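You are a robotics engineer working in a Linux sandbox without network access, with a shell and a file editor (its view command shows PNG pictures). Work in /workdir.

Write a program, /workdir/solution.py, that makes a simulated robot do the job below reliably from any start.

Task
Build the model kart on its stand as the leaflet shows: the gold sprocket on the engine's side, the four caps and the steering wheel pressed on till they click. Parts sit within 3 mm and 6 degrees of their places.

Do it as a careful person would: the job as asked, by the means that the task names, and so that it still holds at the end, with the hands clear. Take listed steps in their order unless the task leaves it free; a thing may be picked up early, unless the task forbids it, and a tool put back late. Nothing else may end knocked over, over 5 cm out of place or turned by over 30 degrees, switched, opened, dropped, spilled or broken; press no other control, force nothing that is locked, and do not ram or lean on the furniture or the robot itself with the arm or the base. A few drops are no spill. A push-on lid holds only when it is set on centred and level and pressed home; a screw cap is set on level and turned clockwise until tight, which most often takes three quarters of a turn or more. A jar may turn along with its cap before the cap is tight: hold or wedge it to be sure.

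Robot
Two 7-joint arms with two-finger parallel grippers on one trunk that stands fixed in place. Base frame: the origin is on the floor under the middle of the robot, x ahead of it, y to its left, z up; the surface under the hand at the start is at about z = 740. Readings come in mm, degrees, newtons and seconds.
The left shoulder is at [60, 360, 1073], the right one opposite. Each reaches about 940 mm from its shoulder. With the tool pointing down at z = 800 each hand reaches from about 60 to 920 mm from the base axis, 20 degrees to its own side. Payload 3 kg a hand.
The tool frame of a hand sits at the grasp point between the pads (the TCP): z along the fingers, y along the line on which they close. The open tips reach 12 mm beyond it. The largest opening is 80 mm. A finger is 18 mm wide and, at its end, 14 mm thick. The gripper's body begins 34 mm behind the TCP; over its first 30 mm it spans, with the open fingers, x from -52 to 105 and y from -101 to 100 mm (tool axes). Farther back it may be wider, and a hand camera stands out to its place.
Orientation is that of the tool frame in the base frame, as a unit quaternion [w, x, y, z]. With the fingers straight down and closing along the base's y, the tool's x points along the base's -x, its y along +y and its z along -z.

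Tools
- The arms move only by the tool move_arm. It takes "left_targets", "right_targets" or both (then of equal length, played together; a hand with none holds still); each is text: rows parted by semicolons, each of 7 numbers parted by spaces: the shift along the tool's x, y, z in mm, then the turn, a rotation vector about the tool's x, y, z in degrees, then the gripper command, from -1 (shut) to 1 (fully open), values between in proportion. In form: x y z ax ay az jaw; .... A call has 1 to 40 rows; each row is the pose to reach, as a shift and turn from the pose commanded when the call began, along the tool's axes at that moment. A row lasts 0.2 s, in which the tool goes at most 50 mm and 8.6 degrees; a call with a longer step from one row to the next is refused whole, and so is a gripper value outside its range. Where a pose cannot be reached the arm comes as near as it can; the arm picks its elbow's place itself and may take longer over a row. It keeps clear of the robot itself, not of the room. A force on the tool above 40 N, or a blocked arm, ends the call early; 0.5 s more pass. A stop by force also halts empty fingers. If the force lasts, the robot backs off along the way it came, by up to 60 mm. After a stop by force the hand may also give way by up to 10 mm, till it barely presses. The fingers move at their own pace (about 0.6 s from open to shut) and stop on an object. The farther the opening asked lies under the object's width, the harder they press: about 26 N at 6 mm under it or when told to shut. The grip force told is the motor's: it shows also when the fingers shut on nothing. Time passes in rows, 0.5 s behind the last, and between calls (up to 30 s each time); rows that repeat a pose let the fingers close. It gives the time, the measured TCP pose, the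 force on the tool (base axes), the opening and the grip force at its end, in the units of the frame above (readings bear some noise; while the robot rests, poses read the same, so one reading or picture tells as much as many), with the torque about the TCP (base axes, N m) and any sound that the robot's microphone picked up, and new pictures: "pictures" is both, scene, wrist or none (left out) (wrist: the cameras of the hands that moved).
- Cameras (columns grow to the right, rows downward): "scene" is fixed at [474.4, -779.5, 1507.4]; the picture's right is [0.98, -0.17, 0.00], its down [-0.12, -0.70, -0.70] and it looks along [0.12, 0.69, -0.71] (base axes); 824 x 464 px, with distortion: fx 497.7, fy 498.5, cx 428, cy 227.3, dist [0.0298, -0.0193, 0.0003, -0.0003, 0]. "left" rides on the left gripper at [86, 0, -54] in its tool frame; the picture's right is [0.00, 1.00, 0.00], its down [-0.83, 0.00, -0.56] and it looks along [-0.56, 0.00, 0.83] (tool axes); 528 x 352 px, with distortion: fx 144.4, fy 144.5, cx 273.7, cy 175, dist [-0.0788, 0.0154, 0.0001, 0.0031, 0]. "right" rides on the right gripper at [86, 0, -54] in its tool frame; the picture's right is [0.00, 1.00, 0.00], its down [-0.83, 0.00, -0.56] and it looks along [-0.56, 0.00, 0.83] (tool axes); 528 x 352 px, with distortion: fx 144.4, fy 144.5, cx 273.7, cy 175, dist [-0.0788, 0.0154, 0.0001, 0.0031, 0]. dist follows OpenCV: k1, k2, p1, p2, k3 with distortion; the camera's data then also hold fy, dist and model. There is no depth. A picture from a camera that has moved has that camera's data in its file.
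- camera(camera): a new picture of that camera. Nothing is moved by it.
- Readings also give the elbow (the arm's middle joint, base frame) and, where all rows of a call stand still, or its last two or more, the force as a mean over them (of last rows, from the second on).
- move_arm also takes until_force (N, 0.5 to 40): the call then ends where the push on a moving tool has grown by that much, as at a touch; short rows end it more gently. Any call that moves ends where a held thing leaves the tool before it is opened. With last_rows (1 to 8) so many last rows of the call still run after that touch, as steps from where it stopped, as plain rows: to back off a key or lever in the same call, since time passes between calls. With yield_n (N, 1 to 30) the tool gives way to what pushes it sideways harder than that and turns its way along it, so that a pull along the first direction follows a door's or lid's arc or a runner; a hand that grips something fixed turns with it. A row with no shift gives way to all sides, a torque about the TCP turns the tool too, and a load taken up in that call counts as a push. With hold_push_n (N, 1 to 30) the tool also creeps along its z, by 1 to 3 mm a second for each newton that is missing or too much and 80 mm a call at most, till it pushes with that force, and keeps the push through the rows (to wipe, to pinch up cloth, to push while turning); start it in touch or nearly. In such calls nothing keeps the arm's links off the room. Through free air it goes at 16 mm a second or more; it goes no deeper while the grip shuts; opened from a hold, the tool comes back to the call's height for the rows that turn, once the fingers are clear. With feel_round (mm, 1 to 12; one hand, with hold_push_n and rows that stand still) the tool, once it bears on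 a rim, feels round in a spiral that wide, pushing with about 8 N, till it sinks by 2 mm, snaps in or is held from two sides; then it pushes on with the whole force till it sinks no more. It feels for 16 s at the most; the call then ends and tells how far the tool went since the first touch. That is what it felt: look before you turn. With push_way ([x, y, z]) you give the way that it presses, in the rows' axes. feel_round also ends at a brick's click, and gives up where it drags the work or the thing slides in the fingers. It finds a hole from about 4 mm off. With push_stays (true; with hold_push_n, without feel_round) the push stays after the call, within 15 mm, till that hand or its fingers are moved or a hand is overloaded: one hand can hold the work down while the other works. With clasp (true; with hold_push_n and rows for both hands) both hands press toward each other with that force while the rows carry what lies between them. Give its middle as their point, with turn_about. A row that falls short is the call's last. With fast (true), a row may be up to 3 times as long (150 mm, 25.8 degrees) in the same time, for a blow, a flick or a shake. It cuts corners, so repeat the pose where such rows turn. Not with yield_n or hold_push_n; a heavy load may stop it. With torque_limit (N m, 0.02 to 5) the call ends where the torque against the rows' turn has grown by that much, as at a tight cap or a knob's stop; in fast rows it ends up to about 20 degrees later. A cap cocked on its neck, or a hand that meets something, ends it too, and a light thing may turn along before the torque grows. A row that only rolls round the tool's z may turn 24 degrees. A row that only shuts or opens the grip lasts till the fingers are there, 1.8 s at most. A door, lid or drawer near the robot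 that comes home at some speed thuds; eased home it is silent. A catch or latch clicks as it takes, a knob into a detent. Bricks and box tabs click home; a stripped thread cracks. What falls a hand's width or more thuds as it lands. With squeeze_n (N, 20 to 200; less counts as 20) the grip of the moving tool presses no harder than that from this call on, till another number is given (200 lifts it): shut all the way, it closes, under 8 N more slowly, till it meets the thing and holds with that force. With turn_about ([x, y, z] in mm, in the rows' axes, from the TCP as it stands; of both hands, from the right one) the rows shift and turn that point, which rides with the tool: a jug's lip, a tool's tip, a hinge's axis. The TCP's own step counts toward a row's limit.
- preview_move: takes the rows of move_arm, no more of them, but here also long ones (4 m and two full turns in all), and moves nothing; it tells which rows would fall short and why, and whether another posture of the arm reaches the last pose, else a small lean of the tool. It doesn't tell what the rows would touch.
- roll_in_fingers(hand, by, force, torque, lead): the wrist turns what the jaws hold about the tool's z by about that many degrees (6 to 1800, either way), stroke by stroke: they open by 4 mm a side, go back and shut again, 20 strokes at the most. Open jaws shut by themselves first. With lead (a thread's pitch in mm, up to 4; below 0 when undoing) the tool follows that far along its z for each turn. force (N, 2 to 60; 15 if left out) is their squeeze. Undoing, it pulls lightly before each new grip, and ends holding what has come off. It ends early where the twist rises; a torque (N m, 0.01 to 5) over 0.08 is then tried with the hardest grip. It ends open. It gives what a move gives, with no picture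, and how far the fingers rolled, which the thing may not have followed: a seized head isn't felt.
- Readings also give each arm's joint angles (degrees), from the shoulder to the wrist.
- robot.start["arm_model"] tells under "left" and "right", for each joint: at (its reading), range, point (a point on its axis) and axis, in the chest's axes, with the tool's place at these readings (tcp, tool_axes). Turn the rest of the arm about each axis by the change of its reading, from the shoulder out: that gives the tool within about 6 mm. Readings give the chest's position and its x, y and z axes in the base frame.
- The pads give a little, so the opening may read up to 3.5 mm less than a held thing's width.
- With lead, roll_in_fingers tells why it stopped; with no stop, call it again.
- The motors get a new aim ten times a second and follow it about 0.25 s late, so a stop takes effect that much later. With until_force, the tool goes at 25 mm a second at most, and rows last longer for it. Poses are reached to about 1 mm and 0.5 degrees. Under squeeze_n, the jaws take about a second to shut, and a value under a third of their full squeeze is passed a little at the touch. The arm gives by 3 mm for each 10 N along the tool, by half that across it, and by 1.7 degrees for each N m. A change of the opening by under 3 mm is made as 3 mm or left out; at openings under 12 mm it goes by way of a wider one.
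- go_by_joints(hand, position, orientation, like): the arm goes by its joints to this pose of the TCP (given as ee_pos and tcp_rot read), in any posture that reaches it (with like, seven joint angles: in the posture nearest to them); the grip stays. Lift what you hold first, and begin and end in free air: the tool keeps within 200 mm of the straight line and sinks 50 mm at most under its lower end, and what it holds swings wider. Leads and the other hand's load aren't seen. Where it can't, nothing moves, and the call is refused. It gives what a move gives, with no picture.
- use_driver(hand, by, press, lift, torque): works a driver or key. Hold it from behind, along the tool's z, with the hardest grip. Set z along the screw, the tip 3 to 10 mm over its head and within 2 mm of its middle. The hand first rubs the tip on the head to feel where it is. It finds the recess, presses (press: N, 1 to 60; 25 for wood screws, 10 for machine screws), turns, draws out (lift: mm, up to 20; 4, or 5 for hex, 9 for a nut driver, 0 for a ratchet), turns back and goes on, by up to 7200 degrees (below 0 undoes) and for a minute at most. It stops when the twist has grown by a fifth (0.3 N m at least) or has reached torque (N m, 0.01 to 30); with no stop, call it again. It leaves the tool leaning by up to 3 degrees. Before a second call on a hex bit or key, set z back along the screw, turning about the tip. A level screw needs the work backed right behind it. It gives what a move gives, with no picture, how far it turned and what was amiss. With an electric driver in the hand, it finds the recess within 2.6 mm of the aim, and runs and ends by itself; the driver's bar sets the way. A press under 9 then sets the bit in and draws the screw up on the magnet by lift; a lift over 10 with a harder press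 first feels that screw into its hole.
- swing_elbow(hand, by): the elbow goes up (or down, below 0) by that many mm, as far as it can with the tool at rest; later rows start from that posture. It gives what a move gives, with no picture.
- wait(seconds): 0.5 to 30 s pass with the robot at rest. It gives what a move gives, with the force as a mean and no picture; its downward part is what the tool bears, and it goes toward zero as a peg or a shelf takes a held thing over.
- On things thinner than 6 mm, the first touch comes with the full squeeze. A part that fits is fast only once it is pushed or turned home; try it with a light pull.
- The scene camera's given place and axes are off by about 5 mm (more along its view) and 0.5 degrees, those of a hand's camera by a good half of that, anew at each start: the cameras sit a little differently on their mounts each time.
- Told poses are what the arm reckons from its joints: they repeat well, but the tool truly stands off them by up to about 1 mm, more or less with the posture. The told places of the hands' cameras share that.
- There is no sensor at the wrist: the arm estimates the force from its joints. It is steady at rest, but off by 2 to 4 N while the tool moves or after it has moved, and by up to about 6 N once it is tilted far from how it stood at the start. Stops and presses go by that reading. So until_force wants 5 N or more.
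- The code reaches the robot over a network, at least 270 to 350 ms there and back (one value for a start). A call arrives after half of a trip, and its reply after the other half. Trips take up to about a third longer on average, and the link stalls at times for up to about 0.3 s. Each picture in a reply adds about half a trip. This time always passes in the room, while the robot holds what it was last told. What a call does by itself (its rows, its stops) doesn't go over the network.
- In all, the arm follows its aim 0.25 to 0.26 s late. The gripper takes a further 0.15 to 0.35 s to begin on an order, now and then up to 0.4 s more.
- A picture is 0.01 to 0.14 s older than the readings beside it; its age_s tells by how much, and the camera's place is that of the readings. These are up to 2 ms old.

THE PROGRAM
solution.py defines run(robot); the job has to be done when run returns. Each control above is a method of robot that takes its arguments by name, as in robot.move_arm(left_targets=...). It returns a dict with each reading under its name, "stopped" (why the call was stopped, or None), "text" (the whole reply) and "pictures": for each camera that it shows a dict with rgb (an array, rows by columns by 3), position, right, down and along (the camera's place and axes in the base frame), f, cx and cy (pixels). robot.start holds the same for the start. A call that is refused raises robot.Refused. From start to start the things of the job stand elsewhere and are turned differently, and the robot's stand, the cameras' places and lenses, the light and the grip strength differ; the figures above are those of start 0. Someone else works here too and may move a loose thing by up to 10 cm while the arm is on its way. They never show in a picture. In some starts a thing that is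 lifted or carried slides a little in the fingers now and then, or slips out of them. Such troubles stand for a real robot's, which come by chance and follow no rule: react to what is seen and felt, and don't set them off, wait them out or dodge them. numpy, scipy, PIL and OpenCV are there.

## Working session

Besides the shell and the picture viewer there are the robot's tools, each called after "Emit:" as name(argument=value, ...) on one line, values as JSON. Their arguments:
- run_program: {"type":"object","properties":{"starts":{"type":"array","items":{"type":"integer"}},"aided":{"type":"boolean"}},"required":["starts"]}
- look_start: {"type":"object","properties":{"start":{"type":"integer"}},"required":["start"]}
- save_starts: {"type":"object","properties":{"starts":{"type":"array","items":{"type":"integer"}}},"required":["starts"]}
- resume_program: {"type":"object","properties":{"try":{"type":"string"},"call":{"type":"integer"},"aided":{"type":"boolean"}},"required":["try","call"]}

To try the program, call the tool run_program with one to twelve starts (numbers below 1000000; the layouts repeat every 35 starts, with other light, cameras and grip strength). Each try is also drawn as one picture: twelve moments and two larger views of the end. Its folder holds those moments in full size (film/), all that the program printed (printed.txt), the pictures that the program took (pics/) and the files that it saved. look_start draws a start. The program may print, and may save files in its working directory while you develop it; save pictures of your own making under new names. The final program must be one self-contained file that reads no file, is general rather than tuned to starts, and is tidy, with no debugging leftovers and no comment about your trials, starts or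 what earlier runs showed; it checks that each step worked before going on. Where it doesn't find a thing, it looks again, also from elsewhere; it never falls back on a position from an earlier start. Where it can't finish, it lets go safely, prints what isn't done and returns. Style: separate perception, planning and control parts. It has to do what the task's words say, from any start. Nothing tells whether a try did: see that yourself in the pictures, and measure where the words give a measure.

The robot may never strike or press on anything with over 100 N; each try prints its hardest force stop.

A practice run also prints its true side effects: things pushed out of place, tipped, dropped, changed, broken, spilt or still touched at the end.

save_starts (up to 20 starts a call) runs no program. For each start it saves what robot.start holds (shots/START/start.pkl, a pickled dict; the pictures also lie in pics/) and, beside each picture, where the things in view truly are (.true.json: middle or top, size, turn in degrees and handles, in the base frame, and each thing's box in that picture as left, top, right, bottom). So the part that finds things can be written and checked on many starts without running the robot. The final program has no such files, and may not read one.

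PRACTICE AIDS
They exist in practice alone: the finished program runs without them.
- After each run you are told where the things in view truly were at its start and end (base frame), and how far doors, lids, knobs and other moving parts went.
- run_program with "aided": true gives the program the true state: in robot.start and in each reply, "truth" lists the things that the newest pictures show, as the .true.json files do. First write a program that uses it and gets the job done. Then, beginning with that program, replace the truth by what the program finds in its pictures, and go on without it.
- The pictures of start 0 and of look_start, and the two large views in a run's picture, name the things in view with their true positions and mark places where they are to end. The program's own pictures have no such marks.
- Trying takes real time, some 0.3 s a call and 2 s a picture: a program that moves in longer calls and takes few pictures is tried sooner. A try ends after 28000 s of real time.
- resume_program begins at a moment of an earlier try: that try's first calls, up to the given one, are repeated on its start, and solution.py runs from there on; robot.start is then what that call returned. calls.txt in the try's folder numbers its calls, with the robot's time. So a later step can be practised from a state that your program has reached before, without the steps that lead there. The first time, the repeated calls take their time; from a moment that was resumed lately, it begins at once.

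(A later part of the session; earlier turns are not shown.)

```bash
cd /workdir && cat src/10_geometry.py src/20_kit.py
```

```text
"""Builds the model kart on its stand with two arms and their hand cameras.

Parts of this file: geometry, the kit (shapes and places), perception, planning, control.
Lengths are in mm, angles in degrees and poses are 4 x 4 matrices.
"""
import copy
import functools
import itertools

import cv2
import numpy as np
from scipy import ndimage
from scipy.spatial import ConvexHull, cKDTree
from scipy.spatial.distance import cdist
from scipy.spatial.transform import Rotation

# ======================================================================================
# Geometry
# ======================================================================================

UP = np.array([0.0, 0.0, 1.0])


def unit(v):
    v = np.asarray(v, float)
    return v / np.maximum(np.linalg.norm(v, axis=-1, keepdims=True), 1e-12)


def dot(a, b):
    return np.einsum("...i,...i->...", a, b)


def frame(origin=(0, 0, 0), axes=None):
    pose = np.eye(4)
    pose[:3, 3] = origin
    if axes is not None:
        pose[:3, :3] = axes
    return pose


def shift(x=0.0, y=0.0, z=0.0):
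    return frame((x, y, z))


def turn(x=0.0, y=0.0, z=0.0):
    """The pose turned by a rotation vector."""
    return frame(axes=Rotation.from_rotvec([x, y, z], degrees=True).as_matrix())


def turns_about(vectors, pivots=(0, 0, 0), shifts=0.0):
    """A stack of poses, each turned by a rotation vector about a pivot and then shifted."""
    poses = np.tile(np.eye(4), (len(vectors), 1, 1))
    poses[:, :3, :3] = Rotation.from_rotvec(vectors, degrees=True).as_matrix()
    pivots = np.broadcast_to(pivots, (len(vectors), 3))
    poses[:, :3, 3] = pivots - np.einsum("nij,nj->ni", poses[:, :3, :3], pivots) + shifts
    return poses


def inverse(pose):
    """Of one pose or of a stack of poses."""
    back = np.zeros_like(pose)
    back[..., :3, :3] = np.swapaxes(pose[..., :3, :3], -1, -2)
    back[..., :3, 3] = -np.einsum("...ji,...j->...i", pose[..., :3, :3], pose[..., :3, 3])
    back[..., 3, 3] = 1
    return back


def carry(pose, points):
    """Points of a body in the outer frame; a stack of poses gives a stack of results."""
    points = np.asarray(points, float)
    origin = pose[..., :3, 3] if points.ndim == 1 else pose[..., None, :3, 3]
    return points @ np.swapaxes(pose[..., :3, :3], -1, -2) + origin


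def rotvec(pose):
    return Rotation.from_matrix(pose[..., :3, :3]).as_rotvec(degrees=True)


def tilt_of(pose):
    return np.degrees(np.arccos(np.clip(pose[..., 2, 2], -1, 1)))


def nudged(pose, step, pivot):
    """The pose shifted by step[:3] and turned by step[3:] about the pivot."""
    return shift(*(pivot + step[:3])) @ turn(*step[3:]) @ shift(*-pivot) @ pose


def gap_between(a, b, point=(0, 0, 0)):
    """Distance at a body point, and angle, between two poses of the body."""
    return (float(np.linalg.norm(carry(a, point) - carry(b, point))),
            float(np.linalg.norm(rotvec(inverse(a) @ b))))


def blend(a, b, share):
    axes = (turn(*(share * rotvec(b @ inverse(a)))) @ a)[:3, :3]
    return frame(a[:3, 3] + share * (b[:3, 3] - a[:3, 3]), axes)


class Piece:
    """A convex solid: the hull of its core points, swollen by a rounding radius."""

    def __init__(self, colour, core, rounding=0.0):
        self.colour, self.core, self.rounding = colour, np.array(core, float), rounding

    def moved(self, pose):
        return Piece(self.colour, carry(pose, self.core), self.rounding)


def span(extent):
    return (-extent, extent) if np.isscalar(extent) else extent


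def box(colour, x, y, z, rounding=0.0):
    """A block; each extent is a half width or a pair of bounds."""
    sides = [(low + rounding, high - rounding) for low, high in map(span, (x, y, z))]
    return Piece(colour, list(itertools.product(*sides)), rounding)


def rod(colour, axis, profile, at=(0, 0, 0), sides=24):
    """A solid turned about an axis; the profile lists (place along the axis, radius)."""
    angles = (np.arange(sides) + 0.5) * 2 * np.pi / sides
    rings = np.vstack([np.c_[np.full(sides, place), radius * np.cos(angles), radius * np.sin(angles)]
                       for place, radius in profile])
    return Piece(colour, np.roll(rings, "xyz".index(axis), axis=1) + at)


def prism(colour, axis, extent, outline, rounding=0.0):
    """An outline in the other two axes, drawn out along an axis."""
    low, high = span(extent)
    layers = [np.insert(np.array(outline, float), "xyz".index(axis), place, axis=1)
              for place in (low + rounding, high - rounding)]
    return Piece(colour, np.vstack(layers), rounding)


def mirrored(axis, *pieces):
    flip = np.diag([-1.0 if name == axis else 1.0 for name in "xyzw"])
    return [*pieces, *(piece.moved(flip) for piece in pieces)]


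class Shape:
    """A rigid body of convex pieces, with what is needed to draw it and to keep clear of it."""

    def __init__(self, pieces, edge_step=1.0, skin_step=2.0):
        self.pieces = pieces
        self.colours = np.array([piece.colour for piece in pieces])
        planes, edges, skin = [], [], []
        for number, piece in enumerate(pieces):
            hull = ConvexHull(piece.core)
            creases = self._creases(hull)
            planes.append(self._planes(piece, hull, creases))
            edges += [self._edge_samples(piece, number, crease, edge_step) for crease in creases]
            skin.append(self._skin_samples(piece, number, hull, creases, skin_step))
        self.planes = np.vstack(planes).astype(np.float32)
        self.first_plane = np.cumsum([0] + [len(block) for block in planes[:-1]])
        self.edges = np.vstack(edges)
        skin = np.vstack(skin)
        skin = skin[self.distance(skin[:, :3] + 0.3 * skin[:, 3:6]) > 0.05]
        self.skin, self.skin_normal, self.skin_area = skin[:, :3], skin[:, 3:6], skin[:, 6]
        self.skin_colour = self.colours[skin[:, 7].astype(int)]
        self.low = np.min([piece.core.min(0) - piece.rounding for piece in pieces], axis=0)
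        self.high = np.max([piece.core.max(0) + piece.rounding for piece in pieces], axis=0)
        self.centre = (self.low + self.high) / 2
        self.radius = float(np.linalg.norm(self.skin - self.centre, axis=1).max())
        around = unit([v for v in itertools.product((-1, 0, 1), repeat=3) if any(v)])
        corners = np.vstack([(piece.core[:, None] + piece.rounding * around).reshape(-1, 3) for piece in pieces])
        self.corners = corners[ConvexHull(corners).vertices]

    @staticmethod
    def _creases(hull):
        normals = hull.equations[:, :3]
        return [(*np.delete(hull.simplices[face], k), normals[face], normals[other])
                for face in range(len(normals)) for k, other in enumerate(hull.neighbors[face])
                if face < other and normals[face] @ normals[other] < 0.9999]

    @staticmethod
    def _planes(piece, hull, creases):
        normals = list(hull.equations[:, :3])
        if piece.rounding:
            normals += [unit(one + other) for _, _, one, other in creases]
        normals = unit(np.unique(np.round(normals, 4) + 0.0, axis=0))
        return np.c_[normals, -(piece.core @ normals.T).max(0) - piece.rounding]

    @staticmethod
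    def _edge_samples(piece, number, crease, step):
        """Rows of: point, direction, the normals of both faces, rounding, piece, length."""
        a, b = piece.core[crease[0]], piece.core[crease[1]]
        length = np.linalg.norm(b - a)
        count = max(1, round(length / step))
        points = a + ((np.arange(count) + 0.5) / count)[:, None] * (b - a)
        rest = np.r_[(b - a) / length, crease[2], crease[3], piece.rounding, number, length / count]
        return np.c_[points, np.tile(rest, (count, 1))]

    @staticmethod
    def _skin_samples(piece, number, hull, creases, step):
        """Rows of: point, normal, area, piece; evenly strewn over the surface."""
        normals, corners = hull.equations[:, :3], piece.core[hull.simplices]
        if piece.rounding:
            swollen = [corners + piece.rounding * normals[:, None]]
            swollen += [piece.core[[a, b]] + piece.rounding * unit(one + other) for a, b, one, other in creases]
            points = np.vstack([block.reshape(-1, 3) for block in swollen])
            hull = ConvexHull(points)
            normals, corners = hull.equations[:, :3], points[hull.simplices]
        areas = np.linalg.norm(np.cross(corners[:, 1] - corners[:, 0], corners[:, 2] - corners[:, 0]), axis=1) / 2
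        count = max(12, round(areas.sum() / step ** 2))
        ticks = (np.arange(count) + 0.5) / count * areas.sum()
        face = np.minimum(np.searchsorted(np.cumsum(areas), ticks), len(areas) - 1)
        u = np.sqrt(np.clip((np.cumsum(areas)[face] - ticks) / np.maximum(areas[face], 1e-9), 0, 1))[:, None]
        v = (np.arange(count) * 0.618034 % 1)[:, None]
        points = (1 - u) * corners[face, 0] + u * (1 - v) * corners[face, 1] + u * v * corners[face, 2]
        return np.c_[points, normals[face], np.full(count, areas.sum() / count), np.full(count, number)]

    def distance(self, points):
        """Roughly the signed distance of points from the body; never too large."""
        points = np.asarray(points, np.float32)
        out = np.empty(len(points), np.float32)
        for start in range(0, len(points), 2000):
            heights = points[start:start + 2000] @ self.planes[:, :3].T + self.planes[:, 3]
            out[start:start + 2000] = np.maximum.reduceat(heights, self.first_plane, axis=1).min(1)
        return out

    def cast(self, eye, rays):
        """Depth and colour of the first hit of unit rays from the eye (infinite depth for none)."""
        depth, colour = np.full(len(rays), np.inf), np.full(len(rays), -1)
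        near = np.flatnonzero(np.linalg.norm(np.cross(rays, self.centre - eye), axis=1) < self.radius + 2)
        heights = (self.planes[:, :3] @ eye + self.planes[:, 3]).astype(np.float32)
        for start in range(0, len(near), 1000):
            rows = near[start:start + 1000]
            slopes = rays[rows].astype(np.float32) @ self.planes[:, :3].T
            slopes[np.abs(slopes) < 1e-7] = 1e-7
            reach = -heights / slopes
            enter = np.maximum.reduceat(np.where(slopes < 0, reach, 0), self.first_plane, axis=1)
            leave = np.minimum.reduceat(np.where(slopes > 0, reach, np.inf), self.first_plane, axis=1)
            enter[enter >= leave] = np.inf
            depth[rows] = enter.min(1)
            colour[rows] = np.where(np.isfinite(depth[rows]), self.colours[enter.argmin(1)], -1)
        return depth, colour

    def contours(self, eye):
        """The rims of all pieces as seen from the eye: edge rows, points and outward directions."""
        sight = eye - self.edges[:, :3]
        rows = np.flatnonzero(dot(sight, self.edges[:, 6:9]) * dot(sight, self.edges[:, 9:12]) < 0)
        edges = self.edges[rows]
        outward = unit(np.cross(edges[:, 3:6], sight[rows]))
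        outward *= np.sign(dot(outward, edges[:, 6:9] + edges[:, 9:12]))[:, None]
        return rows, edges[:, :3] + edges[:, 12:13] * outward, outward


# ======================================================================================
# The kit: shapes of the parts and of the chassis, and where each part belongs
# Each part has the kart's axes (x ahead, y left, z up) and its origin under its sockets.
# ======================================================================================

MAT, WOOD, BLACK, GREY, STEEL, WHITE, RED, ORANGE, YELLOW, GOLD, BLUE, PURPLE, GREEN, PAPER = range(14)


def rear_axle():
    tyre = [(66.3, 17), (67.5, 19), (71, 20), (89.3, 20), (93, 19), (94.2, 17)]
    return [rod(STEEL, "y", [(-66, 2.9), (66, 2.9)], sides=16),
            rod(STEEL, "y", [(-11, 6.2), (11, 6.2)], sides=16),
            rod(GOLD, "y", [(-30.1, 11.9), (-26.2, 11.9)]),
            rod(BLACK, "y", [(26.2, 9.7), (29, 9.7)]),
            *mirrored("y", rod(STEEL, "y", [(34.5, 5.6), (38.6, 5.6)], sides=16),
                      rod(BLACK, "y", tyre, sides=32),
                      rod(STEEL, "y", [(66.1, 11), (94.5, 11)]))]


def axle_cap():
    return [box(ORANGE, 15, 6, (0, 6.5)),
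            prism(ORANGE, "y", 6, [(-14, 7.3), (14, 7.3), (-14, 9.2), (14, 9.2), (-7, 12), (7, 12)], 1)]


def front_wheel():
    tyre = [(14.5, 15), (16.3, 17.5), (21, 18), (28, 18), (32.7, 17.3), (34, 15)]
    return [box(GREY, 7, 7, (0, 14)),
            box(STEEL, 3.4, 3.4, (-0.1, 14.1)),
            rod(STEEL, "y", [(7, 2.6), (15, 2.6)], (0, 0, 7), sides=12),
            rod(BLACK, "y", tyre, (0, 0, 7), sides=32),
            rod(STEEL, "y", [(14.3, 11), (34.2, 11)], (0, 0, 7))]


def kingpin_cap():
    return [rod(YELLOW, "z", [(0, 7.6), (10.4, 7.6), (12.3, 5.5)])]


def seat():
    return [box(BLACK, 21.8, 14.9, (0, 7.6)),
            box(BLACK, (-25.3, 27.3), 21, (7.6, 11.1), 1.6),
            prism(BLACK, "y", 20.4, [(-24, 8.6), (-22, 9), (-32.1, 56.3), (-35, 55.3)], 1),
            *mirrored("y", prism(BLACK, "y", (19, 22.2), [(-23.8, 9), (25, 9), (24.5, 13.3), (-12, 26.2), (-27.3, 25)], 1),
                      prism(BLACK, "y", (19, 22.2), [(-23.8, 9), (-12, 9), (-12.7, 25), (-27.3, 44.7), (-31.8, 45)], 1))]


def radiator():
    return [box(GREY, 7.8, 13, (0, 7.6)),
            box(GREY, 5, 13, (7.6, 49.5), 1.5),
            rod(BLUE, "z", [(49.5, 3.3), (53.2, 3.3)], sides=16)]


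def engine():
    return [box(STEEL, 17, 12, (0, 7.6)),
            box(STEEL, 17, 12, (7.6, 23.2), 2.5),
            box(BLACK, (-10, 13), 11.1, (23, 40)),
            box(RED, (-10, 13), 11, (40, 44), 1),
            rod(GREEN, "x", [(13, 7.1), (26.8, 7.1)], (0, 0, 29.5)),
            rod(WHITE, "z", [(44, 1.6), (49.3, 1.6)], (1.5, 0, 0), sides=12)]


def fuel_tank():
    return [box(WHITE, 13, 11, (0, 7.7)),
            box(WHITE, 13, 12, (7.7, 27.5), 3),
            rod(BLACK, "z", [(27.5, 4.4), (32.2, 4.4)], sides=16)]


def silencer():
    return [box(BLACK, 6.1, 19.2, (0, 7.3)),
            box(BLACK, 4.8, 15, (7.3, 16.6)),
            rod(STEEL, "y", [(-35.8, 3.7), (-28, 8.7), (28, 8.7), (35.8, 3.7)], (0, 0, 23.7)),
            *mirrored("y", rod(BLACK, "y", [(11, 9), (13.9, 9)], (0, 0, 23.7)))]


def steering_column():
    return [box(GREY, 13.9, 8.9, (0, 7.6)),
            box(GREY, (-9, 1), 5, (7.6, 43), 1.4),
            box(GREY, (-9.9, 1.9), 5.9, (42, 45.5)),
            box(STEEL, (-6, -2), 2, (45.5, 52.5)),
            prism(PURPLE, "y", 5.2, [(7.6, 8.6), (12.5, 8.6), (2, 41), (-1, 41)], 1.2)]


def steering_wheel():
    face = shift(-2.5, 0, 17.2) @ turn(y=-27.8)
    arc = rod(BLACK, "y", [(-3.4, 2.7), (3.4, 2.7)], (18.8, 0, 0), sides=8)
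    spoke = box(STEEL, (4.8, 16.6), 2.9, 1.1)
    return [box(BLACK, 5.9, 5.9, (0, 11.5)),
            rod(RED, "z", [(-5.7, 5.3), (2.1, 5.3)], sides=16).moved(face),
            *(arc.moved(face @ turn(z=angle)) for angle in range(0, 360, 18)),
            *(spoke.moved(face @ turn(z=angle)) for angle in (-80, 80, 180))]


def nose_cone():
    return [box(RED, 8.9, 32, (0, 7.6)),
            prism(RED, "z", (7.7, 22.8), [(-7.1, 62.6), (-7.1, -62.6), (4, 62.4), (4, -62.4), (18.6, 33), (18.6, -33)], 3.3),
            *mirrored("y", box(WHITE, (-4, 17.2), (3.9, 10.1), (22.8, 23.3)))]


def number_panel():
    return [box(RED, 13.9, 11.9, (0, 7.6)),
            prism(RED, "y", 13.9, [(-8.8, 9.3), (14.3, 9.3), (14.5, 11.1), (-14.8, 52.2), (-17.1, 51.2)], 1.6),
            prism(YELLOW, "y", 11, [(10.3, 20.6), (9.8, 20.2), (-6, 42.5), (-5.5, 42.9)])]


def rear_bumper():
    return [box(BLACK, 7.9, 41.7, (0, 7.7)),
            box(BLACK, 8.8, 91.4, (7.8, 20.8), 2.8),
            *mirrored("y", box(BLACK, 8.8, (56, 91.5), (7.8, 27.6), 3.5))]


def side_pod():
    return [box(RED, 41.8, 8.9, (0, 7.7)),
            prism(RED, "z", (7.7, 22.5), [(-47.8, -7), (47.8, -7), (-47.8, 4.7), (47.8, 4.7), (-35, 13.9), (35, 13.9)], 2.8),
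            box(WHITE, 35.9, (2.9, 9), (22.5, 22.9))]


def peg(x, y):
    return rod(STEEL, "z", [(0, 2.45), (4.5, 2.45), (7.3, 1.15)], (x, y, 0), sides=12)


def chassis():
    """Its origin lies on the deck."""
    pegs = [(-44, 0), (-18, 0), (13, 0), (27, 0), (46, 0), (60, 0), (81, 0), (95, 0),
            (-34, 34), (-34, 48), (-50, -40), (-30, -40)]
    paired = [(-134, 30), (-110, 12), (119, 24), (-33, 70), (27, 70)]
    return [box(BLUE, (-140.8, -127), 39.8, (-3.6, 0)),
            box(BLUE, (-117.7, -102.4), 29.6, (-3.6, 0)),
            box(BLUE, (-94.8, -67.2), 44, (-3.6, 0)),
            box(BLUE, (72.1, 87.9), 48, (-3.6, 0.1)),
            box(BLUE, (111.2, 126.8), 33.8, (-3.6, 0)),
            box(BLUE, (-42.8, -25.2), (26.7, 53.8), (-3.6, 0)),
            box(BLUE, (-57.8, -22.2), (-52.7, -26.7), (-3.6, 0)),
            box(GREY, (-59.7, 107.8), 26.7, (-0.8, 0)),
            *(peg(*place) for place in pegs),
            *mirrored("y", *(peg(*place) for place in paired),
                      rod(BLUE, "x", [(-130, 1.9), (120, 1.9)], (0, 28.1, -1.8), sides=12),
                      rod(BLUE, "x", [(-33, 2), (27, 2)], (0, 76, -1.8), sides=12),
                      rod(BLUE, "y", [(28, 2), (71, 2)], (-33, 0, -1.8), sides=12),
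                      rod(BLUE, "y", [(28, 2), (71, 2)], (27, 0, -1.8), sides=12),
                      box(BLUE, (-38.8, -27.2), (63.2, 77.8), (-3.6, 0)),
                      box(BLUE, (21.2, 32.8), (63.2, 77.8), (-3.6, 0)),
                      box(BLUE, (-95.9, -66.1), (40, 52), (-3, 10)),
                      prism(BLUE, "y", (40, 52), [(-95.9, 10), (-85, 10), (-85, 14.5), (-86.5, 17.2), (-95.9, 17.2)]),
                      prism(BLUE, "y", (40, 52), [(-66.1, 10), (-77, 10), (-77, 14.5), (-75.5, 17.2), (-66.1, 17.2)]),
                      rod(BLUE, "z", [(17, 2), (19.5, 2), (22.3, 1.1)], (-91, 46, 0), sides=12),
                      rod(BLUE, "z", [(17, 2), (19.5, 2), (22.3, 1.1)], (-71, 46, 0), sides=12),
                      box(BLUE, (72.8, 87.2), (41, 55), (-4, 3.9)),
                      box(STEEL, (77, 83), (45, 51), (3.9, 17.4)),
                      rod(STEEL, "z", [(17.4, 2.4), (21.5, 2.4), (25, 1.1)], (80, 48, 0), sides=12))]


def stand():
    """In the chassis's frame."""
    return [box(WOOD, (-135, 120), 27.6, (-17, -4)),
            box(WOOD, (-35.2, 25.4), 68.5, (-17, -4)),
            box(WOOD, (56.2, 101.8), 49.8, (-17, -4)),
            box(WOOD, (-107.7, -85), 49.8, (-17, -4)),
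            *mirrored("y", box(WOOD, (58.3, 71.1), (30.5, 38.7), (-4, 4.7)),
                      box(WOOD, (88.9, 100.6), (30.5, 38.7), (-4, 4.7)),
                      box(WOOD, (-106.7, -95.3), (30.5, 38.7), (-4, 4.7)))]


def pedals():
    """In the chassis's frame."""
    return mirrored("y", box(STEEL, (90, 102), (17, 27), (0, 11)))


def finger():
    """In the tool's axes, from the middle of its pad's face."""
    return [box(BLACK, 8, (0, 9.8), (-4.8, 11.6)),
            prism(WHITE, "x", 8, [(9.8, 11.5), (14.7, 11.3), (15, -5.3), (9.8, -5.3)]),
            prism(WHITE, "x", 9.6, [(9.8, -4.8), (15.2, -5.3), (26.2, -21.6), (17.6, -22.8)]),
            prism(WHITE, "x", 9.3, [(13, -22), (26.1, -22), (26.4, -40), (11, -40)])]


def palm():
    """The gripper's body with what rides on it, and the end of the arm; in the tool's axes."""
    levels = [(19, (-101, 100), -34), (23, (-104, 98), -105), (32, (-20, 20), -95)]
    return [Piece(WHITE, [(x, y, z) for half, ends, z in levels for x in (-half, half) for y in ends]),
            box(BLACK, (-53, -28), 16.5, (-78, -42)),
            prism(BLACK, "y", 14, [(74, -61), (98, -46), (111, -68), (89, -83)]),
            prism(BLACK, "y", 6, [(30, -97), (30, -87), (80, -67), (86, -76)]),
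            rod(WHITE, "z", [(-150, 46), (-104, 46)], sides=12)]


def holders():
    """What stands on the kit's board besides the stand; in the chassis's frame."""
    posts = [(219, 5.5, 7, 12), (219, 92, 7, 12), (299, -123, 6, 10)]
    return [*(box(WOOD, half, half, (0, high)).moved(shift(x, y, -17)) for x, y, half, high in posts),
            *(box(STEEL, half - 4, half - 4, (high, 2 * high - 1)).moved(shift(x, y, -17)) for x, y, half, high in posts),
            *(box(WOOD, 2.5, 10, (0, 4)).moved(shift(x, y, -17)) for x in (-214, -188) for y in (-32, 129))]


def leaflet():
    """Its origin lies under the middle of its front edge; it leans back along x."""
    return [prism(PAPER, "y", 210, [(0, 0), (4, 0), (138, 264), (134, 265)])]
```

```bash
cd /workdir && cat src/25_parts.py src/30_views.py src/40_fit.py
```

```text
class Kind:
    """A kind of part: its shape, its places on the chassis and the turns that leave it the same.

    holds: for each axis along which the jaws may close, the spots for the pads' middle (None: anywhere).
    raised: how high its holder lifts it. lean: the turn about y from which it is best taken.
    """

    def __init__(self, name, pieces, places, symmetries=(), holds=None, clicks=False, raised=0.0, lean=0.0):
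        self.name, self.pieces, self.places = name, pieces, places
        self.symmetries = np.array([np.eye(4), *symmetries])
        self.holds = holds or dict.fromkeys("xyz")
        self.clicks, self.raised, self.lean = clicks, raised, lean

    def shape(self):
        return Shape(self.pieces)

    def nearest_twin(self, pose, other):
        """Among the poses that look like this one, the one that is turned least from the other."""
        twins = pose @ self.symmetries
        return twins[np.argmax(np.einsum("nij,ij->n", twins[:, :3, :3], other[:3, :3]))]

    def gap(self, pose, other):
        return gap_between(self.nearest_twin(pose, other), other, self.shape.centre)


HALF_TURN = [turn(z=180)]
AXLE = Kind("rear axle", rear_axle(), [shift(-81, 0, 13)], [turn(y=angle) for angle in range(3, 360, 3)],
            holds={"x": [(0, 0, 0)]})
AXLE_CAP = Kind("axle cap", axle_cap(), [shift(-81, 46, 17.2), shift(-81, -46, 17.2)], HALF_TURN, clicks=True)
WHEEL = Kind("front wheel", front_wheel(), [shift(80, 48, 3.9), shift(80, -48, 3.9) @ turn(z=180)],
             [shift(z=14) @ turn(y=180)], holds={"x": [(0, 0, z) for z in (2, 5, 7, 9, 12)], "z": [(0, 0, 7)]})
KINGPIN_CAP = Kind("kingpin cap", kingpin_cap(), [shift(80, 48, 18), shift(80, -48, 18)],
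                   [turn(z=angle) for angle in range(3, 360, 3)], clicks=True,
                   holds={"x": [(0, 0, z) for z in (0, 3, 6, 9, 10.5, 12)], "z": [(x, 0, 6) for x in (0, 3, 6)]})
SEAT = Kind("seat", seat(), [shift(-31, 0)])
RADIATOR = Kind("radiator", radiator(), [shift(-34, 41)], HALF_TURN)
ENGINE = Kind("engine", engine(), [shift(-40, -40)])
TANK = Kind("fuel tank", fuel_tank(), [shift(53, 0)], HALF_TURN)
SILENCER = Kind("silencer", silencer(), [shift(-110, 0)], HALF_TURN,
                holds={"x": [(0, y, z) for y in (-21, 0, 21) for z in (23.7, 28.5)], "y": [(0, 0, 23.7)], "z": None})
COLUMN = Kind("steering column", steering_column(), [shift(20, 0)])
STEERING_WHEEL = Kind("steering wheel", steering_wheel(), [shift(16, 0, 45.5)], clicks=True, raised=10,
                      holds={"y": [(-2.5, 0, 17.2)]}, lean=-27.8)
NOSE = Kind("nose cone", nose_cone(), [shift(119, 0)])
PANEL = Kind("number panel", number_panel(), [shift(88, 0)])
BUMPER = Kind("rear bumper", rear_bumper(), [shift(-134, 0)], HALF_TURN)
POD = Kind("side pod", side_pod(), [shift(-3, 70), shift(-3, -70) @ turn(z=180)])
BUILD_ORDER = [AXLE, AXLE_CAP, WHEEL, KINGPIN_CAP, SEAT, RADIATOR, ENGINE, TANK, SILENCER,
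               COLUMN, STEERING_WHEEL, NOSE, PANEL, BUMPER, POD]
SEARCH_ORDER = [AXLE, BUMPER, NOSE, POD, PANEL, SEAT, ENGINE, TANK, WHEEL, STEERING_WHEEL,
                COLUMN, SILENCER, RADIATOR, KINGPIN_CAP, AXLE_CAP]

CHASSIS = Kind("chassis", chassis() + stand(), [])
LEAFLET = Kind("leaflet", leaflet(), [])
HOLDERS, FINGER, PALM = Shape(holders() + pedals()), Shape(finger()), Shape(palm(), skin_step=5)
BOARD_MIDDLE, BOARD_HALF = np.array([4.0, 0.0]), np.array([420.0, 165.0])
DECK_OVER_MAT, MAT_OVER_TABLE, TABLE_GUESS = 17.0, 10.0, 740.0


def fingers(tool, opening):
    """Both fingers as (shape, pose) bodies."""
    return [(FINGER, tool @ turn(z=angle) @ shift(y=opening / 2)) for angle in (0, 180)]


class Ground:
    """The table with the kit's board on it."""

    def __init__(self, chassis_pose):
        yaw = np.degrees(np.arctan2(chassis_pose[1, 0], chassis_pose[0, 0]))
        self.pose = shift(*chassis_pose[:3, 3]) @ turn(z=yaw)
        self.mat = chassis_pose[2, 3] - DECK_OVER_MAT
        self.table = self.mat - MAT_OVER_TABLE

    def beyond_edge(self, points):
        """How far points lie outside the board's rim (below zero: inside it)."""
        local = (points[..., :2] - self.pose[:2, 3]) @ self.pose[:2, :2]
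        return np.max(np.abs(local - BOARD_MIDDLE) - BOARD_HALF, axis=-1)

    def height(self, points):
        return np.where(self.beyond_edge(points) < 0, self.mat, self.table)

    def clearance(self, points):
        """Distance of points from the ground (below zero: sunk into it)."""
        return np.minimum(points[..., 2] - self.table, np.maximum(points[..., 2] - self.mat, self.beyond_edge(points)))


# ======================================================================================
# Perception: colours and pictures
# ======================================================================================

# Each paint is a mix of clouds: share, middle and spread in (lightness, redness, blueness).
PAINTS = {
    MAT: [(0.1, 4.21, -0.38, -0.21, 0.22, 0.04, 0.03), (0.9, 4.57, -0.43, -0.23, 0.19, 0.03, 0.02)],
    WOOD: [(0.1, 4.30, 0.14, -0.22, 0.36, 0.05, 0.11), (0.9, 4.94, 0.18, -0.27, 0.21, 0.03, 0.03)],
    BLACK: [(0.2, 3.43, -0.15, -0.13, 0.38, 0.10, 0.05), (0.8, 3.82, 0.03, -0.01, 0.34, 0.04, 0.03)],
    GREY: [(0.3, 4.10, -0.04, -0.06, 0.26, 0.07, 0.04), (0.7, 4.80, 0.02, 0.02, 0.26, 0.03, 0.03)],
    STEEL: [(0.3, 4.14, -0.30, -0.18, 0.26, 0.09, 0.05), (0.2, 4.37, -0.07, -0.01, 0.31, 0.07, 0.12),
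            (0.5, 4.85, 0.02, -0.01, 0.32, 0.04, 0.04)],
    WHITE: [(0.3, 4.49, -0.05, -0.10, 0.25, 0.05, 0.04), (0.7, 5.20, 0.06, -0.04, 0.22, 0.05, 0.03)],
    RED: [(0.2, 3.84, 0.94, -0.24, 0.24, 0.19, 0.06), (0.8, 4.38, 1.02, -0.10, 0.22, 0.13, 0.04)],
    ORANGE: [(0.5, 4.39, 0.74, -0.67, 0.31, 0.05, 0.09), (0.5, 4.66, 0.65, -0.48, 0.21, 0.06, 0.07)],
    YELLOW: [(0.6, 4.36, 0.20, -1.37, 0.33, 0.04, 0.24), (0.4, 4.71, 0.19, -1.04, 0.21, 0.04, 0.15)],
    GOLD: [(0.4, 3.76, 0.10, -1.22, 0.25, 0.16, 0.27), (0.6, 4.44, 0.21, -0.93, 0.31, 0.08, 0.21)],
    BLUE: [(0.7, 4.47, -0.34, 0.52, 0.24, 0.06, 0.04), (0.3, 4.50, -0.22, 0.43, 0.26, 0.06, 0.05)],
    PURPLE: [(0.4, 3.98, 0.17, 0.42, 0.24, 0.07, 0.08), (0.6, 4.16, 0.31, 0.59, 0.20, 0.04, 0.05)],
    GREEN: [(0.4, 3.98, -0.65, -0.56, 0.24, 0.07, 0.05), (0.6, 4.21, -0.47, -0.44, 0.25, 0.07, 0.06)],
    PAPER: [(0.7, 4.95, 0.06, -0.08, 0.25, 0.03, 0.03), (0.3, 4.50, 0.08, -0.07, 0.40, 0.10, 0.06)],
}
MAT_RGB, WOOD_RGB = np.array([70.0, 112.0, 87.0]), np.array([162.0, 134.0, 100.0])
TONE_LOW, TONE_STEP, TONE_BINS = np.array([2.4, -1.0, -1.9]), np.array([0.14, 0.035, 0.035]), (25, 72, 80)
UNSEEN = int(np.prod(TONE_BINS))
CAMERA_IN_TOOL = frame((86, 0, -54)) @ turn(y=-34.2) @ turn(z=90)
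LAST_CLEAR_ROW = 272
FLAT_SIZE, FLAT_FOCAL, FLAT_MIDDLE = (880, 450), 200.0, np.array([440.0, 290.0])


def features_of(rgb):
    """Lightness, redness and blueness of white-balanced colours."""
    logs = np.log(rgb + 10)
    return np.stack([logs.mean(-1), logs[..., 0] - logs[..., 1], logs[..., 2] - logs[..., 1]], axis=-1)


def tones_of(rgb):
    """The number of the bin that each colour falls in."""
    bins = np.clip(np.rint((features_of(rgb) - TONE_LOW) / TONE_STEP), 0, np.array(TONE_BINS) - 1).astype(np.int32)
    return (bins[..., 0] * TONE_BINS[1] + bins[..., 1]) * TONE_BINS[2] + bins[..., 2]


def tone_votes():
    """How much each tone speaks for each paint, pure or blurred into the ground: from -1 to 1; 0 if unseen."""
    features = (TONE_LOW + TONE_STEP * np.indices(TONE_BINS).reshape(3, -1).T).astype(np.float32)
    blurs = [(0.7, 0.0, MAT_RGB)] + [(0.05, part, rgb) for part in (0.12, 0.25, 0.4) for rgb in (MAT_RGB, WOOD_RGB)]
    chances = np.zeros((len(PAINTS), UNSEEN), np.float32)
    for paint, clouds in PAINTS.items():
        for (share, light, red, blue, *spread), (weight, part, ground) in itertools.product(clouds, blurs):
            rgb = np.exp(light - (red + blue) / 3 + np.array([red, 0, blue])) - 10
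            middle, spread = features_of((1 - part) * rgb + part * ground), 1.15 * np.array(spread)
            off = ((features - middle.astype(np.float32)) / spread.astype(np.float32)) ** 2 @ np.ones(3, np.float32)
            chances[paint] += share * weight / spread.prod() / (1 + off / 9) ** 6
    shares = np.array([1.0 if paint in (MAT, WOOD) else 0.03 for paint in PAINTS])
    rest = shares @ chances - shares[:, None] * chances + 0.3
    return np.pad((chances - rest) / (chances + rest), ((0, 0), (0, 1))).astype(np.float32)


VOTES = tone_votes()


def greenish(rgb):
    return (rgb[..., 1] > 1.2 * rgb[..., 0]) & (rgb[..., 1] > 1.1 * rgb[..., 2]) & (rgb[..., 1] > 55)


class Lens:
    """Turns points in a camera's axes into pixels."""

    def __init__(self, picture):
        self.focal = np.array([picture["f"], picture.get("fy", picture["f"])])
        self.middle = np.array([picture["cx"], picture["cy"]])
        self.dist = np.array(picture.get("dist", np.zeros(5)), float)

    def project(self, local):
        """Points behind the camera come out far off the picture."""
        depth = np.maximum(local[..., 2], 1e-2)
        x, y = np.clip(local[..., 0] / depth, -4, 4), np.clip(local[..., 1] / depth, -4, 4)
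        k1, k2, p1, p2, k3 = self.dist
        r2 = x * x + y * y
        gain = 1 + r2 * (k1 + r2 * (k2 + r2 * k3))
        bent = np.stack([x * gain + 2 * p1 * x * y + p2 * (r2 + 2 * x * x),
                         y * gain + 2 * p2 * x * y + p1 * (r2 + 2 * y * y)], axis=-1)
        return bent * self.focal + self.middle


def camera_pose(picture):
    axes = np.c_[picture["right"], picture["down"], picture["along"]]
    return frame(picture["position"], Rotation.from_matrix(axes).as_matrix())


class Camera(Lens):
    """A hand camera: its lens, its white balance, and how it sits off its told place."""

    def __init__(self, pictures):
        super().__init__(pictures[0])
        colours = np.array([cv2.blur(picture["rgb"], (3, 3))[:LAST_CLEAR_ROW:3, ::3] for picture in pictures], float)
        self.gain = (MAT_RGB / np.median(colours[greenish(colours)], axis=0)).astype(np.float32)
        self.last_column = pictures[0]["rgb"].shape[1] - 1
        self.offset = np.zeros(6)
        flat = (np.stack(np.meshgrid(*map(np.arange, FLAT_SIZE)), axis=-1) - FLAT_MIDDLE) / FLAT_FOCAL
        self.sources = self.project(np.dstack([flat, np.ones(flat.shape[:2])])).astype(np.float32)

    @property
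    def mount(self):
        return frame(self.offset[:3]) @ turn(*self.offset[3:])

    def holds(self, pixels, margin=3):
        return ((pixels[..., 0] > margin) & (pixels[..., 0] < self.last_column - margin)
                & (pixels[..., 1] > margin) & (pixels[..., 1] < LAST_CLEAR_ROW))


def sample(image, pixels):
    """Bilinear samples of an image at a two-dimensional array of pixels."""
    if pixels.size == 0:
        return np.zeros((*pixels.shape[:2], 3), np.float32)
    pixels = pixels.astype(np.float32)
    return cv2.remap(image, pixels[..., 0], pixels[..., 1], cv2.INTER_LINEAR, borderMode=cv2.BORDER_REPLICATE)


class View:
    """One picture of a hand camera, with the place that it was taken from."""

    def __init__(self, camera, picture, opening):
        self.camera, self.told = camera, camera_pose(picture)
        self.tool = self.told @ inverse(CAMERA_IN_TOOL)
        self.fingers = fingers(self.tool, opening)
        self.image = cv2.GaussianBlur(picture["rgb"].astype(np.float32), (0, 0), 0.6) * camera.gain
        self.remount()

    def remount(self):
        self.pose = self.told @ self.camera.mount
        self.eye = self.pose[:3, 3]
        lens = np.c_[np.diag([FLAT_FOCAL, FLAT_FOCAL, 0])[:, :2], [*FLAT_MIDDLE, 1]]
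        self.flat = lens @ inverse(self.pose)[:3]

    def project(self, points):
        return self.camera.project((points - self.eye) @ self.pose[:3, :3])

    def flat_tones(self):
        """The tones of the picture with its distortion taken out, and with the fingers blanked."""
        tones = tones_of(sample(self.image, self.camera.sources))
        tones[~self.camera.holds(self.camera.sources, 1)] = UNSEEN
        tones[[0, -1]] = tones[:, [0, -1]] = UNSEEN
        for shape, pose in self.fingers:
            self.blank(tones, shape, pose, 2.0)
        return tones

    def blank(self, tones, shape, pose, margin):
        """Marks the flat tones that a body covers as unseen."""
        flat = self.flat @ pose
        for number, piece in enumerate(shape.pieces):
            spots = piece.core @ flat[:, :3].T + flat[:, 3]
            if spots[:, 2].min() < 20:
                spots = shape.edges[shape.edges[:, 13] == number, :3] @ flat[:, :3].T + flat[:, 3]
                spots = spots[spots[:, 2] > 20]
            if len(spots):
                hull = cv2.convexHull(np.rint(spots[:, :2] / spots[:, 2:]).astype(np.int32))
                rim = (piece.rounding + margin) * FLAT_FOCAL / spots[:, 2].mean()
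                cv2.fillConvexPoly(tones, hull, UNSEEN)
                cv2.polylines(tones, [hull], True, UNSEEN, max(1, round(2 * rim)))


def mat_middle(pictures):
    """Where the green mat lies, roughly, from pictures of any cameras; None if it doesn't show."""
    grid = np.stack(np.meshgrid(np.arange(100.0, 1200, 10), np.arange(-900.0, 900, 10),
                                TABLE_GUESS + MAT_OVER_TABLE), axis=-1)[:, :, 0]
    green = np.zeros(grid.shape[:2], bool)
    for picture in pictures:
        local = carry(inverse(camera_pose(picture)), grid.reshape(-1, 3)).reshape(grid.shape)
        pixels = Lens(picture).project(local)
        inside = (unit(local)[..., 2] > 0.45) & np.all((pixels > 0) & (pixels < picture["rgb"].shape[1::-1]), axis=-1)
        green |= inside & greenish(sample(cv2.GaussianBlur(picture["rgb"], (0, 0), 1), pixels))
    patches, count = ndimage.label(ndimage.binary_opening(ndimage.binary_closing(green, iterations=2), iterations=2))
    if count == 0:
        return None
    mat = grid[patches == np.argmax(np.bincount(patches.ravel())[1:]) + 1]
    return (mat.min(0) + mat.max(0)) / 2


# ======================================================================================
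# Perception: fitting a shape to the edges in pictures
# ======================================================================================

def first_hit(bodies, eye, rays):
    """Depth and paint of what rays meet first among (shape, pose) bodies."""
    depth, paint = np.full(len(rays), np.inf), np.full(len(rays), -1)
    for shape, pose in bodies:
        new_depth, new_paint = shape.cast(carry(inverse(pose), eye), rays @ pose[:3, :3])
        paint = np.where(new_depth < depth, new_paint, paint)
        depth = np.minimum(depth, new_depth)
    return depth, paint


class Outline:
    """The points at which a body should show an edge in a view; they can be carried along a little."""

    def __init__(self, view, shape, pose, others=(), most=200):
        self.view = view
        rows, points, outward = shape.contours(carry(inverse(pose), view.eye))
        keep = np.flatnonzero(view.camera.holds(view.project(carry(pose, points))))
        stride = len(keep) // most + 1
        keep = keep[::stride]
        edges, points, outward = shape.edges[rows[keep]], points[keep], outward[keep]
        away = np.linalg.norm(carry(pose, points) - view.eye, axis=1)
        beside = carry(pose, points + outward * (0.7 * away / view.camera.focal[0])[:, None])
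        depth, behind = first_hit([(shape, pose), *others], view.eye, unit(beside - view.eye))
        inside = shape.colours[edges[:, 13].astype(int)]
        seen = (depth > away - 1.5) & (behind != inside)
        self.own_points, self.own_outward, self.inside = points[seen], outward[seen], inside[seen]
        points, along = carry(pose, self.own_points), edges[seen, 3:6] @ pose[:3, :3].T
        pixels = view.project(points)
        along = (view.project(points + 0.1 * along) - pixels) / 0.1
        across = (view.project(points + 0.1 * self.own_outward @ pose[:3, :3].T) - pixels) / 0.1
        normals = unit(np.c_[-along[:, 1], along[:, 0]])
        self.normals = normals * np.sign(dot(normals, across))[:, None]
        self.scale = np.maximum(dot(self.normals, across), 1e-3)
        self.length = np.linalg.norm(along, axis=1) * edges[seen, 14] * stride

    def edges(self, points, reach):
        """For each point: how far outward the picture's edge lies (pixels), and how clear it is."""
        steps = np.arange(-reach - 2, reach + 2.01, 0.5)
        strips = sample(self.view.image, self.view.project(points)[:, None] + steps[:, None] * self.normals[:, None])
        slope = np.linalg.norm(strips[:, 4:-2] - strips[:, 2:-4], axis=2)
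        before, here, after = slope[:, :-2], slope[:, 1:-1], slope[:, 2:]
        places = steps[4:-4] + 0.25 * (before - after) / np.minimum(before - 2 * here + after, -1e-6)
        clear = np.where((here >= before) & (here > after), np.clip(here / (here + 12) * 2 - 0.4, 0, 1), 0)
        votes = VOTES[self.inside[:, None], tones_of(strips)]
        drop = np.where(self.inside[:, None] == STEEL, 0.7, np.clip(votes[:, 1:-7] - votes[:, 7:-1], -1, 1))
        clear = clear * np.maximum(0.4 + 0.6 * drop, 0.1)
        best = np.argmax(clear * np.exp(-0.5 * (np.clip(places, -99, 99) / (0.6 * reach)) ** 2), axis=1)
        rows = np.arange(len(best))
        return np.where(clear[rows, best] > 0, places[rows, best], 0), clear[rows, best]

    def measure(self, pose, pivot, reach):
        """Normal equations for a shift of the body and a turn about the pivot; agreeing and whole length."""
        if len(self.own_points) == 0:
            return np.zeros((6, 6)), np.zeros(6), np.zeros(2)
        points, outward = carry(pose, self.own_points), self.own_outward @ pose[:3, :3].T
        offsets, clear = self.edges(points, reach)
        tolerance = max(0.5, 0.4 * reach)
        weights = clear / (1 + (offsets / tolerance) ** 2) ** 2 * np.minimum(self.length, 8) / 8
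        weights *= (self.scale / (0.6 * tolerance)) ** 2
        slopes = np.c_[outward, np.radians(np.cross(points - pivot, outward))]
        agreeing = self.length @ (clear * np.exp(-0.5 * (offsets / 0.7) ** 2))
        return (slopes.T @ (slopes * weights[:, None]), slopes.T @ (weights * offsets / self.scale),
                np.array([agreeing, self.length.sum()]))


class Prior:
    """What is known of a pose beforehand: its spread in mm and degrees along and about given axes."""

    def __init__(self, pose, spread, axes=np.eye(3)):
        self.pose = pose
        both = np.kron(np.eye(2), axes)
        self.firmness = both @ np.diag(1 / np.array(spread, float) ** 2) @ both.T

    def pull(self, pose, point):
        miss = np.r_[carry(self.pose, point) - carry(pose, point), rotvec(self.pose @ inverse(pose))]
        return self.firmness @ miss


class Fit:
    """The pose at which a shape's outline lies on the edges in some views, and how well it does."""

    def __init__(self, shape, prior, views, others=(), reaches=(3, 2, 1.5), point=None, start=None, most=200):
        point = shape.centre if point is None else point
        pose = prior.pose if start is None else start
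        for reach in reaches:
            outlines = [Outline(view, shape, pose, [*view.fingers, *others], most) for view in views]
            for _ in range(3):
                pivot = carry(pose, point)
                firmness, pull, lengths = map(sum, zip(*(outline.measure(pose, pivot, reach) for outline in outlines)))
                step = np.linalg.solve(firmness + prior.firmness, pull + prior.pull(pose, point))
                pose = nudged(pose, 1.2 * step, pivot)
        self.pose, self.firmness = pose, firmness
        self.length, self.agreement = lengths[1], lengths[0] / (lengths[1] + 10)


def calibrate(views, chassis_pose=None):
    """Corrects a camera's mount by the fingers in its views and, once that is known, by the chassis."""
    camera = views[0].camera
    still = copy.copy(views[0])
    still.image = np.mean([view.image for view in views], axis=0)
    if chassis_pose is None:
        camera.offset[:3] = rough_offset(still)
    firmness = np.diag(1 / np.array([4, 4, 4, 0.35, 0.35, 0.35, 5, 5, 5, 5, 5, 5]) ** 2)
    for reach in (2.5, 2.5, 2, 2, 1.5, 1.5, 1.5):
        matrix, vector = firmness.copy(), -firmness @ np.r_[camera.offset, np.zeros(6)]
        terms = [(still, *finger) for finger in still.fingers]
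        terms += [(view, CHASSIS.shape, chassis_pose) for view in views
                  if chassis_pose is not None and np.linalg.norm(view.eye - chassis_pose[:3, 3]) < 330]
        for view, shape, pose in terms:
            view.remount()
            outline = Outline(view, shape, pose, () if shape is FINGER else view.fingers, 300)
            own_matrix, own_vector, _ = outline.measure(pose, view.eye, reach)
            link = np.c_[-np.kron(np.eye(2), view.pose[:3, :3]), np.eye(6)]
            link[:3, 9:] = np.radians(np.cross(np.eye(3), view.eye - pose[:3, 3])).T
            link[:, 6:] *= shape is not FINGER
            weight = 2.0 if shape is FINGER else 0.15
            matrix += weight * link.T @ own_matrix @ link
            vector += weight * link.T @ own_vector
        step = 1.2 * np.linalg.solve(matrix, vector)
        camera.offset = camera.offset + step[:6]
        if chassis_pose is not None:
            chassis_pose = nudged(chassis_pose, step[6:], chassis_pose[:3, 3])
    for view in views:
        view.remount()


def rough_offset(view):
    """The shift of a camera off its told place that puts the fingers' outlines on the strongest edges."""
    outlines = [(Outline(view, shape, pose), pose) for shape, pose in view.fingers]
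    local = np.vstack([carry(inverse(view.told) @ pose, outline.own_points) for outline, pose in outlines])
    normals = np.vstack([outline.normals for outline, _ in outlines])
    shifts = np.array(list(itertools.product(np.arange(-15, 15.1, 1.5), repeat=3)))
    pixels = view.camera.project(local - shifts[:, None])
    steps = np.linalg.norm(sample(view.image, pixels + 1.2 * normals) - sample(view.image, pixels - 1.2 * normals), axis=2)
    return shifts[np.argmax(np.minimum(steps, 60).mean(1))]
```

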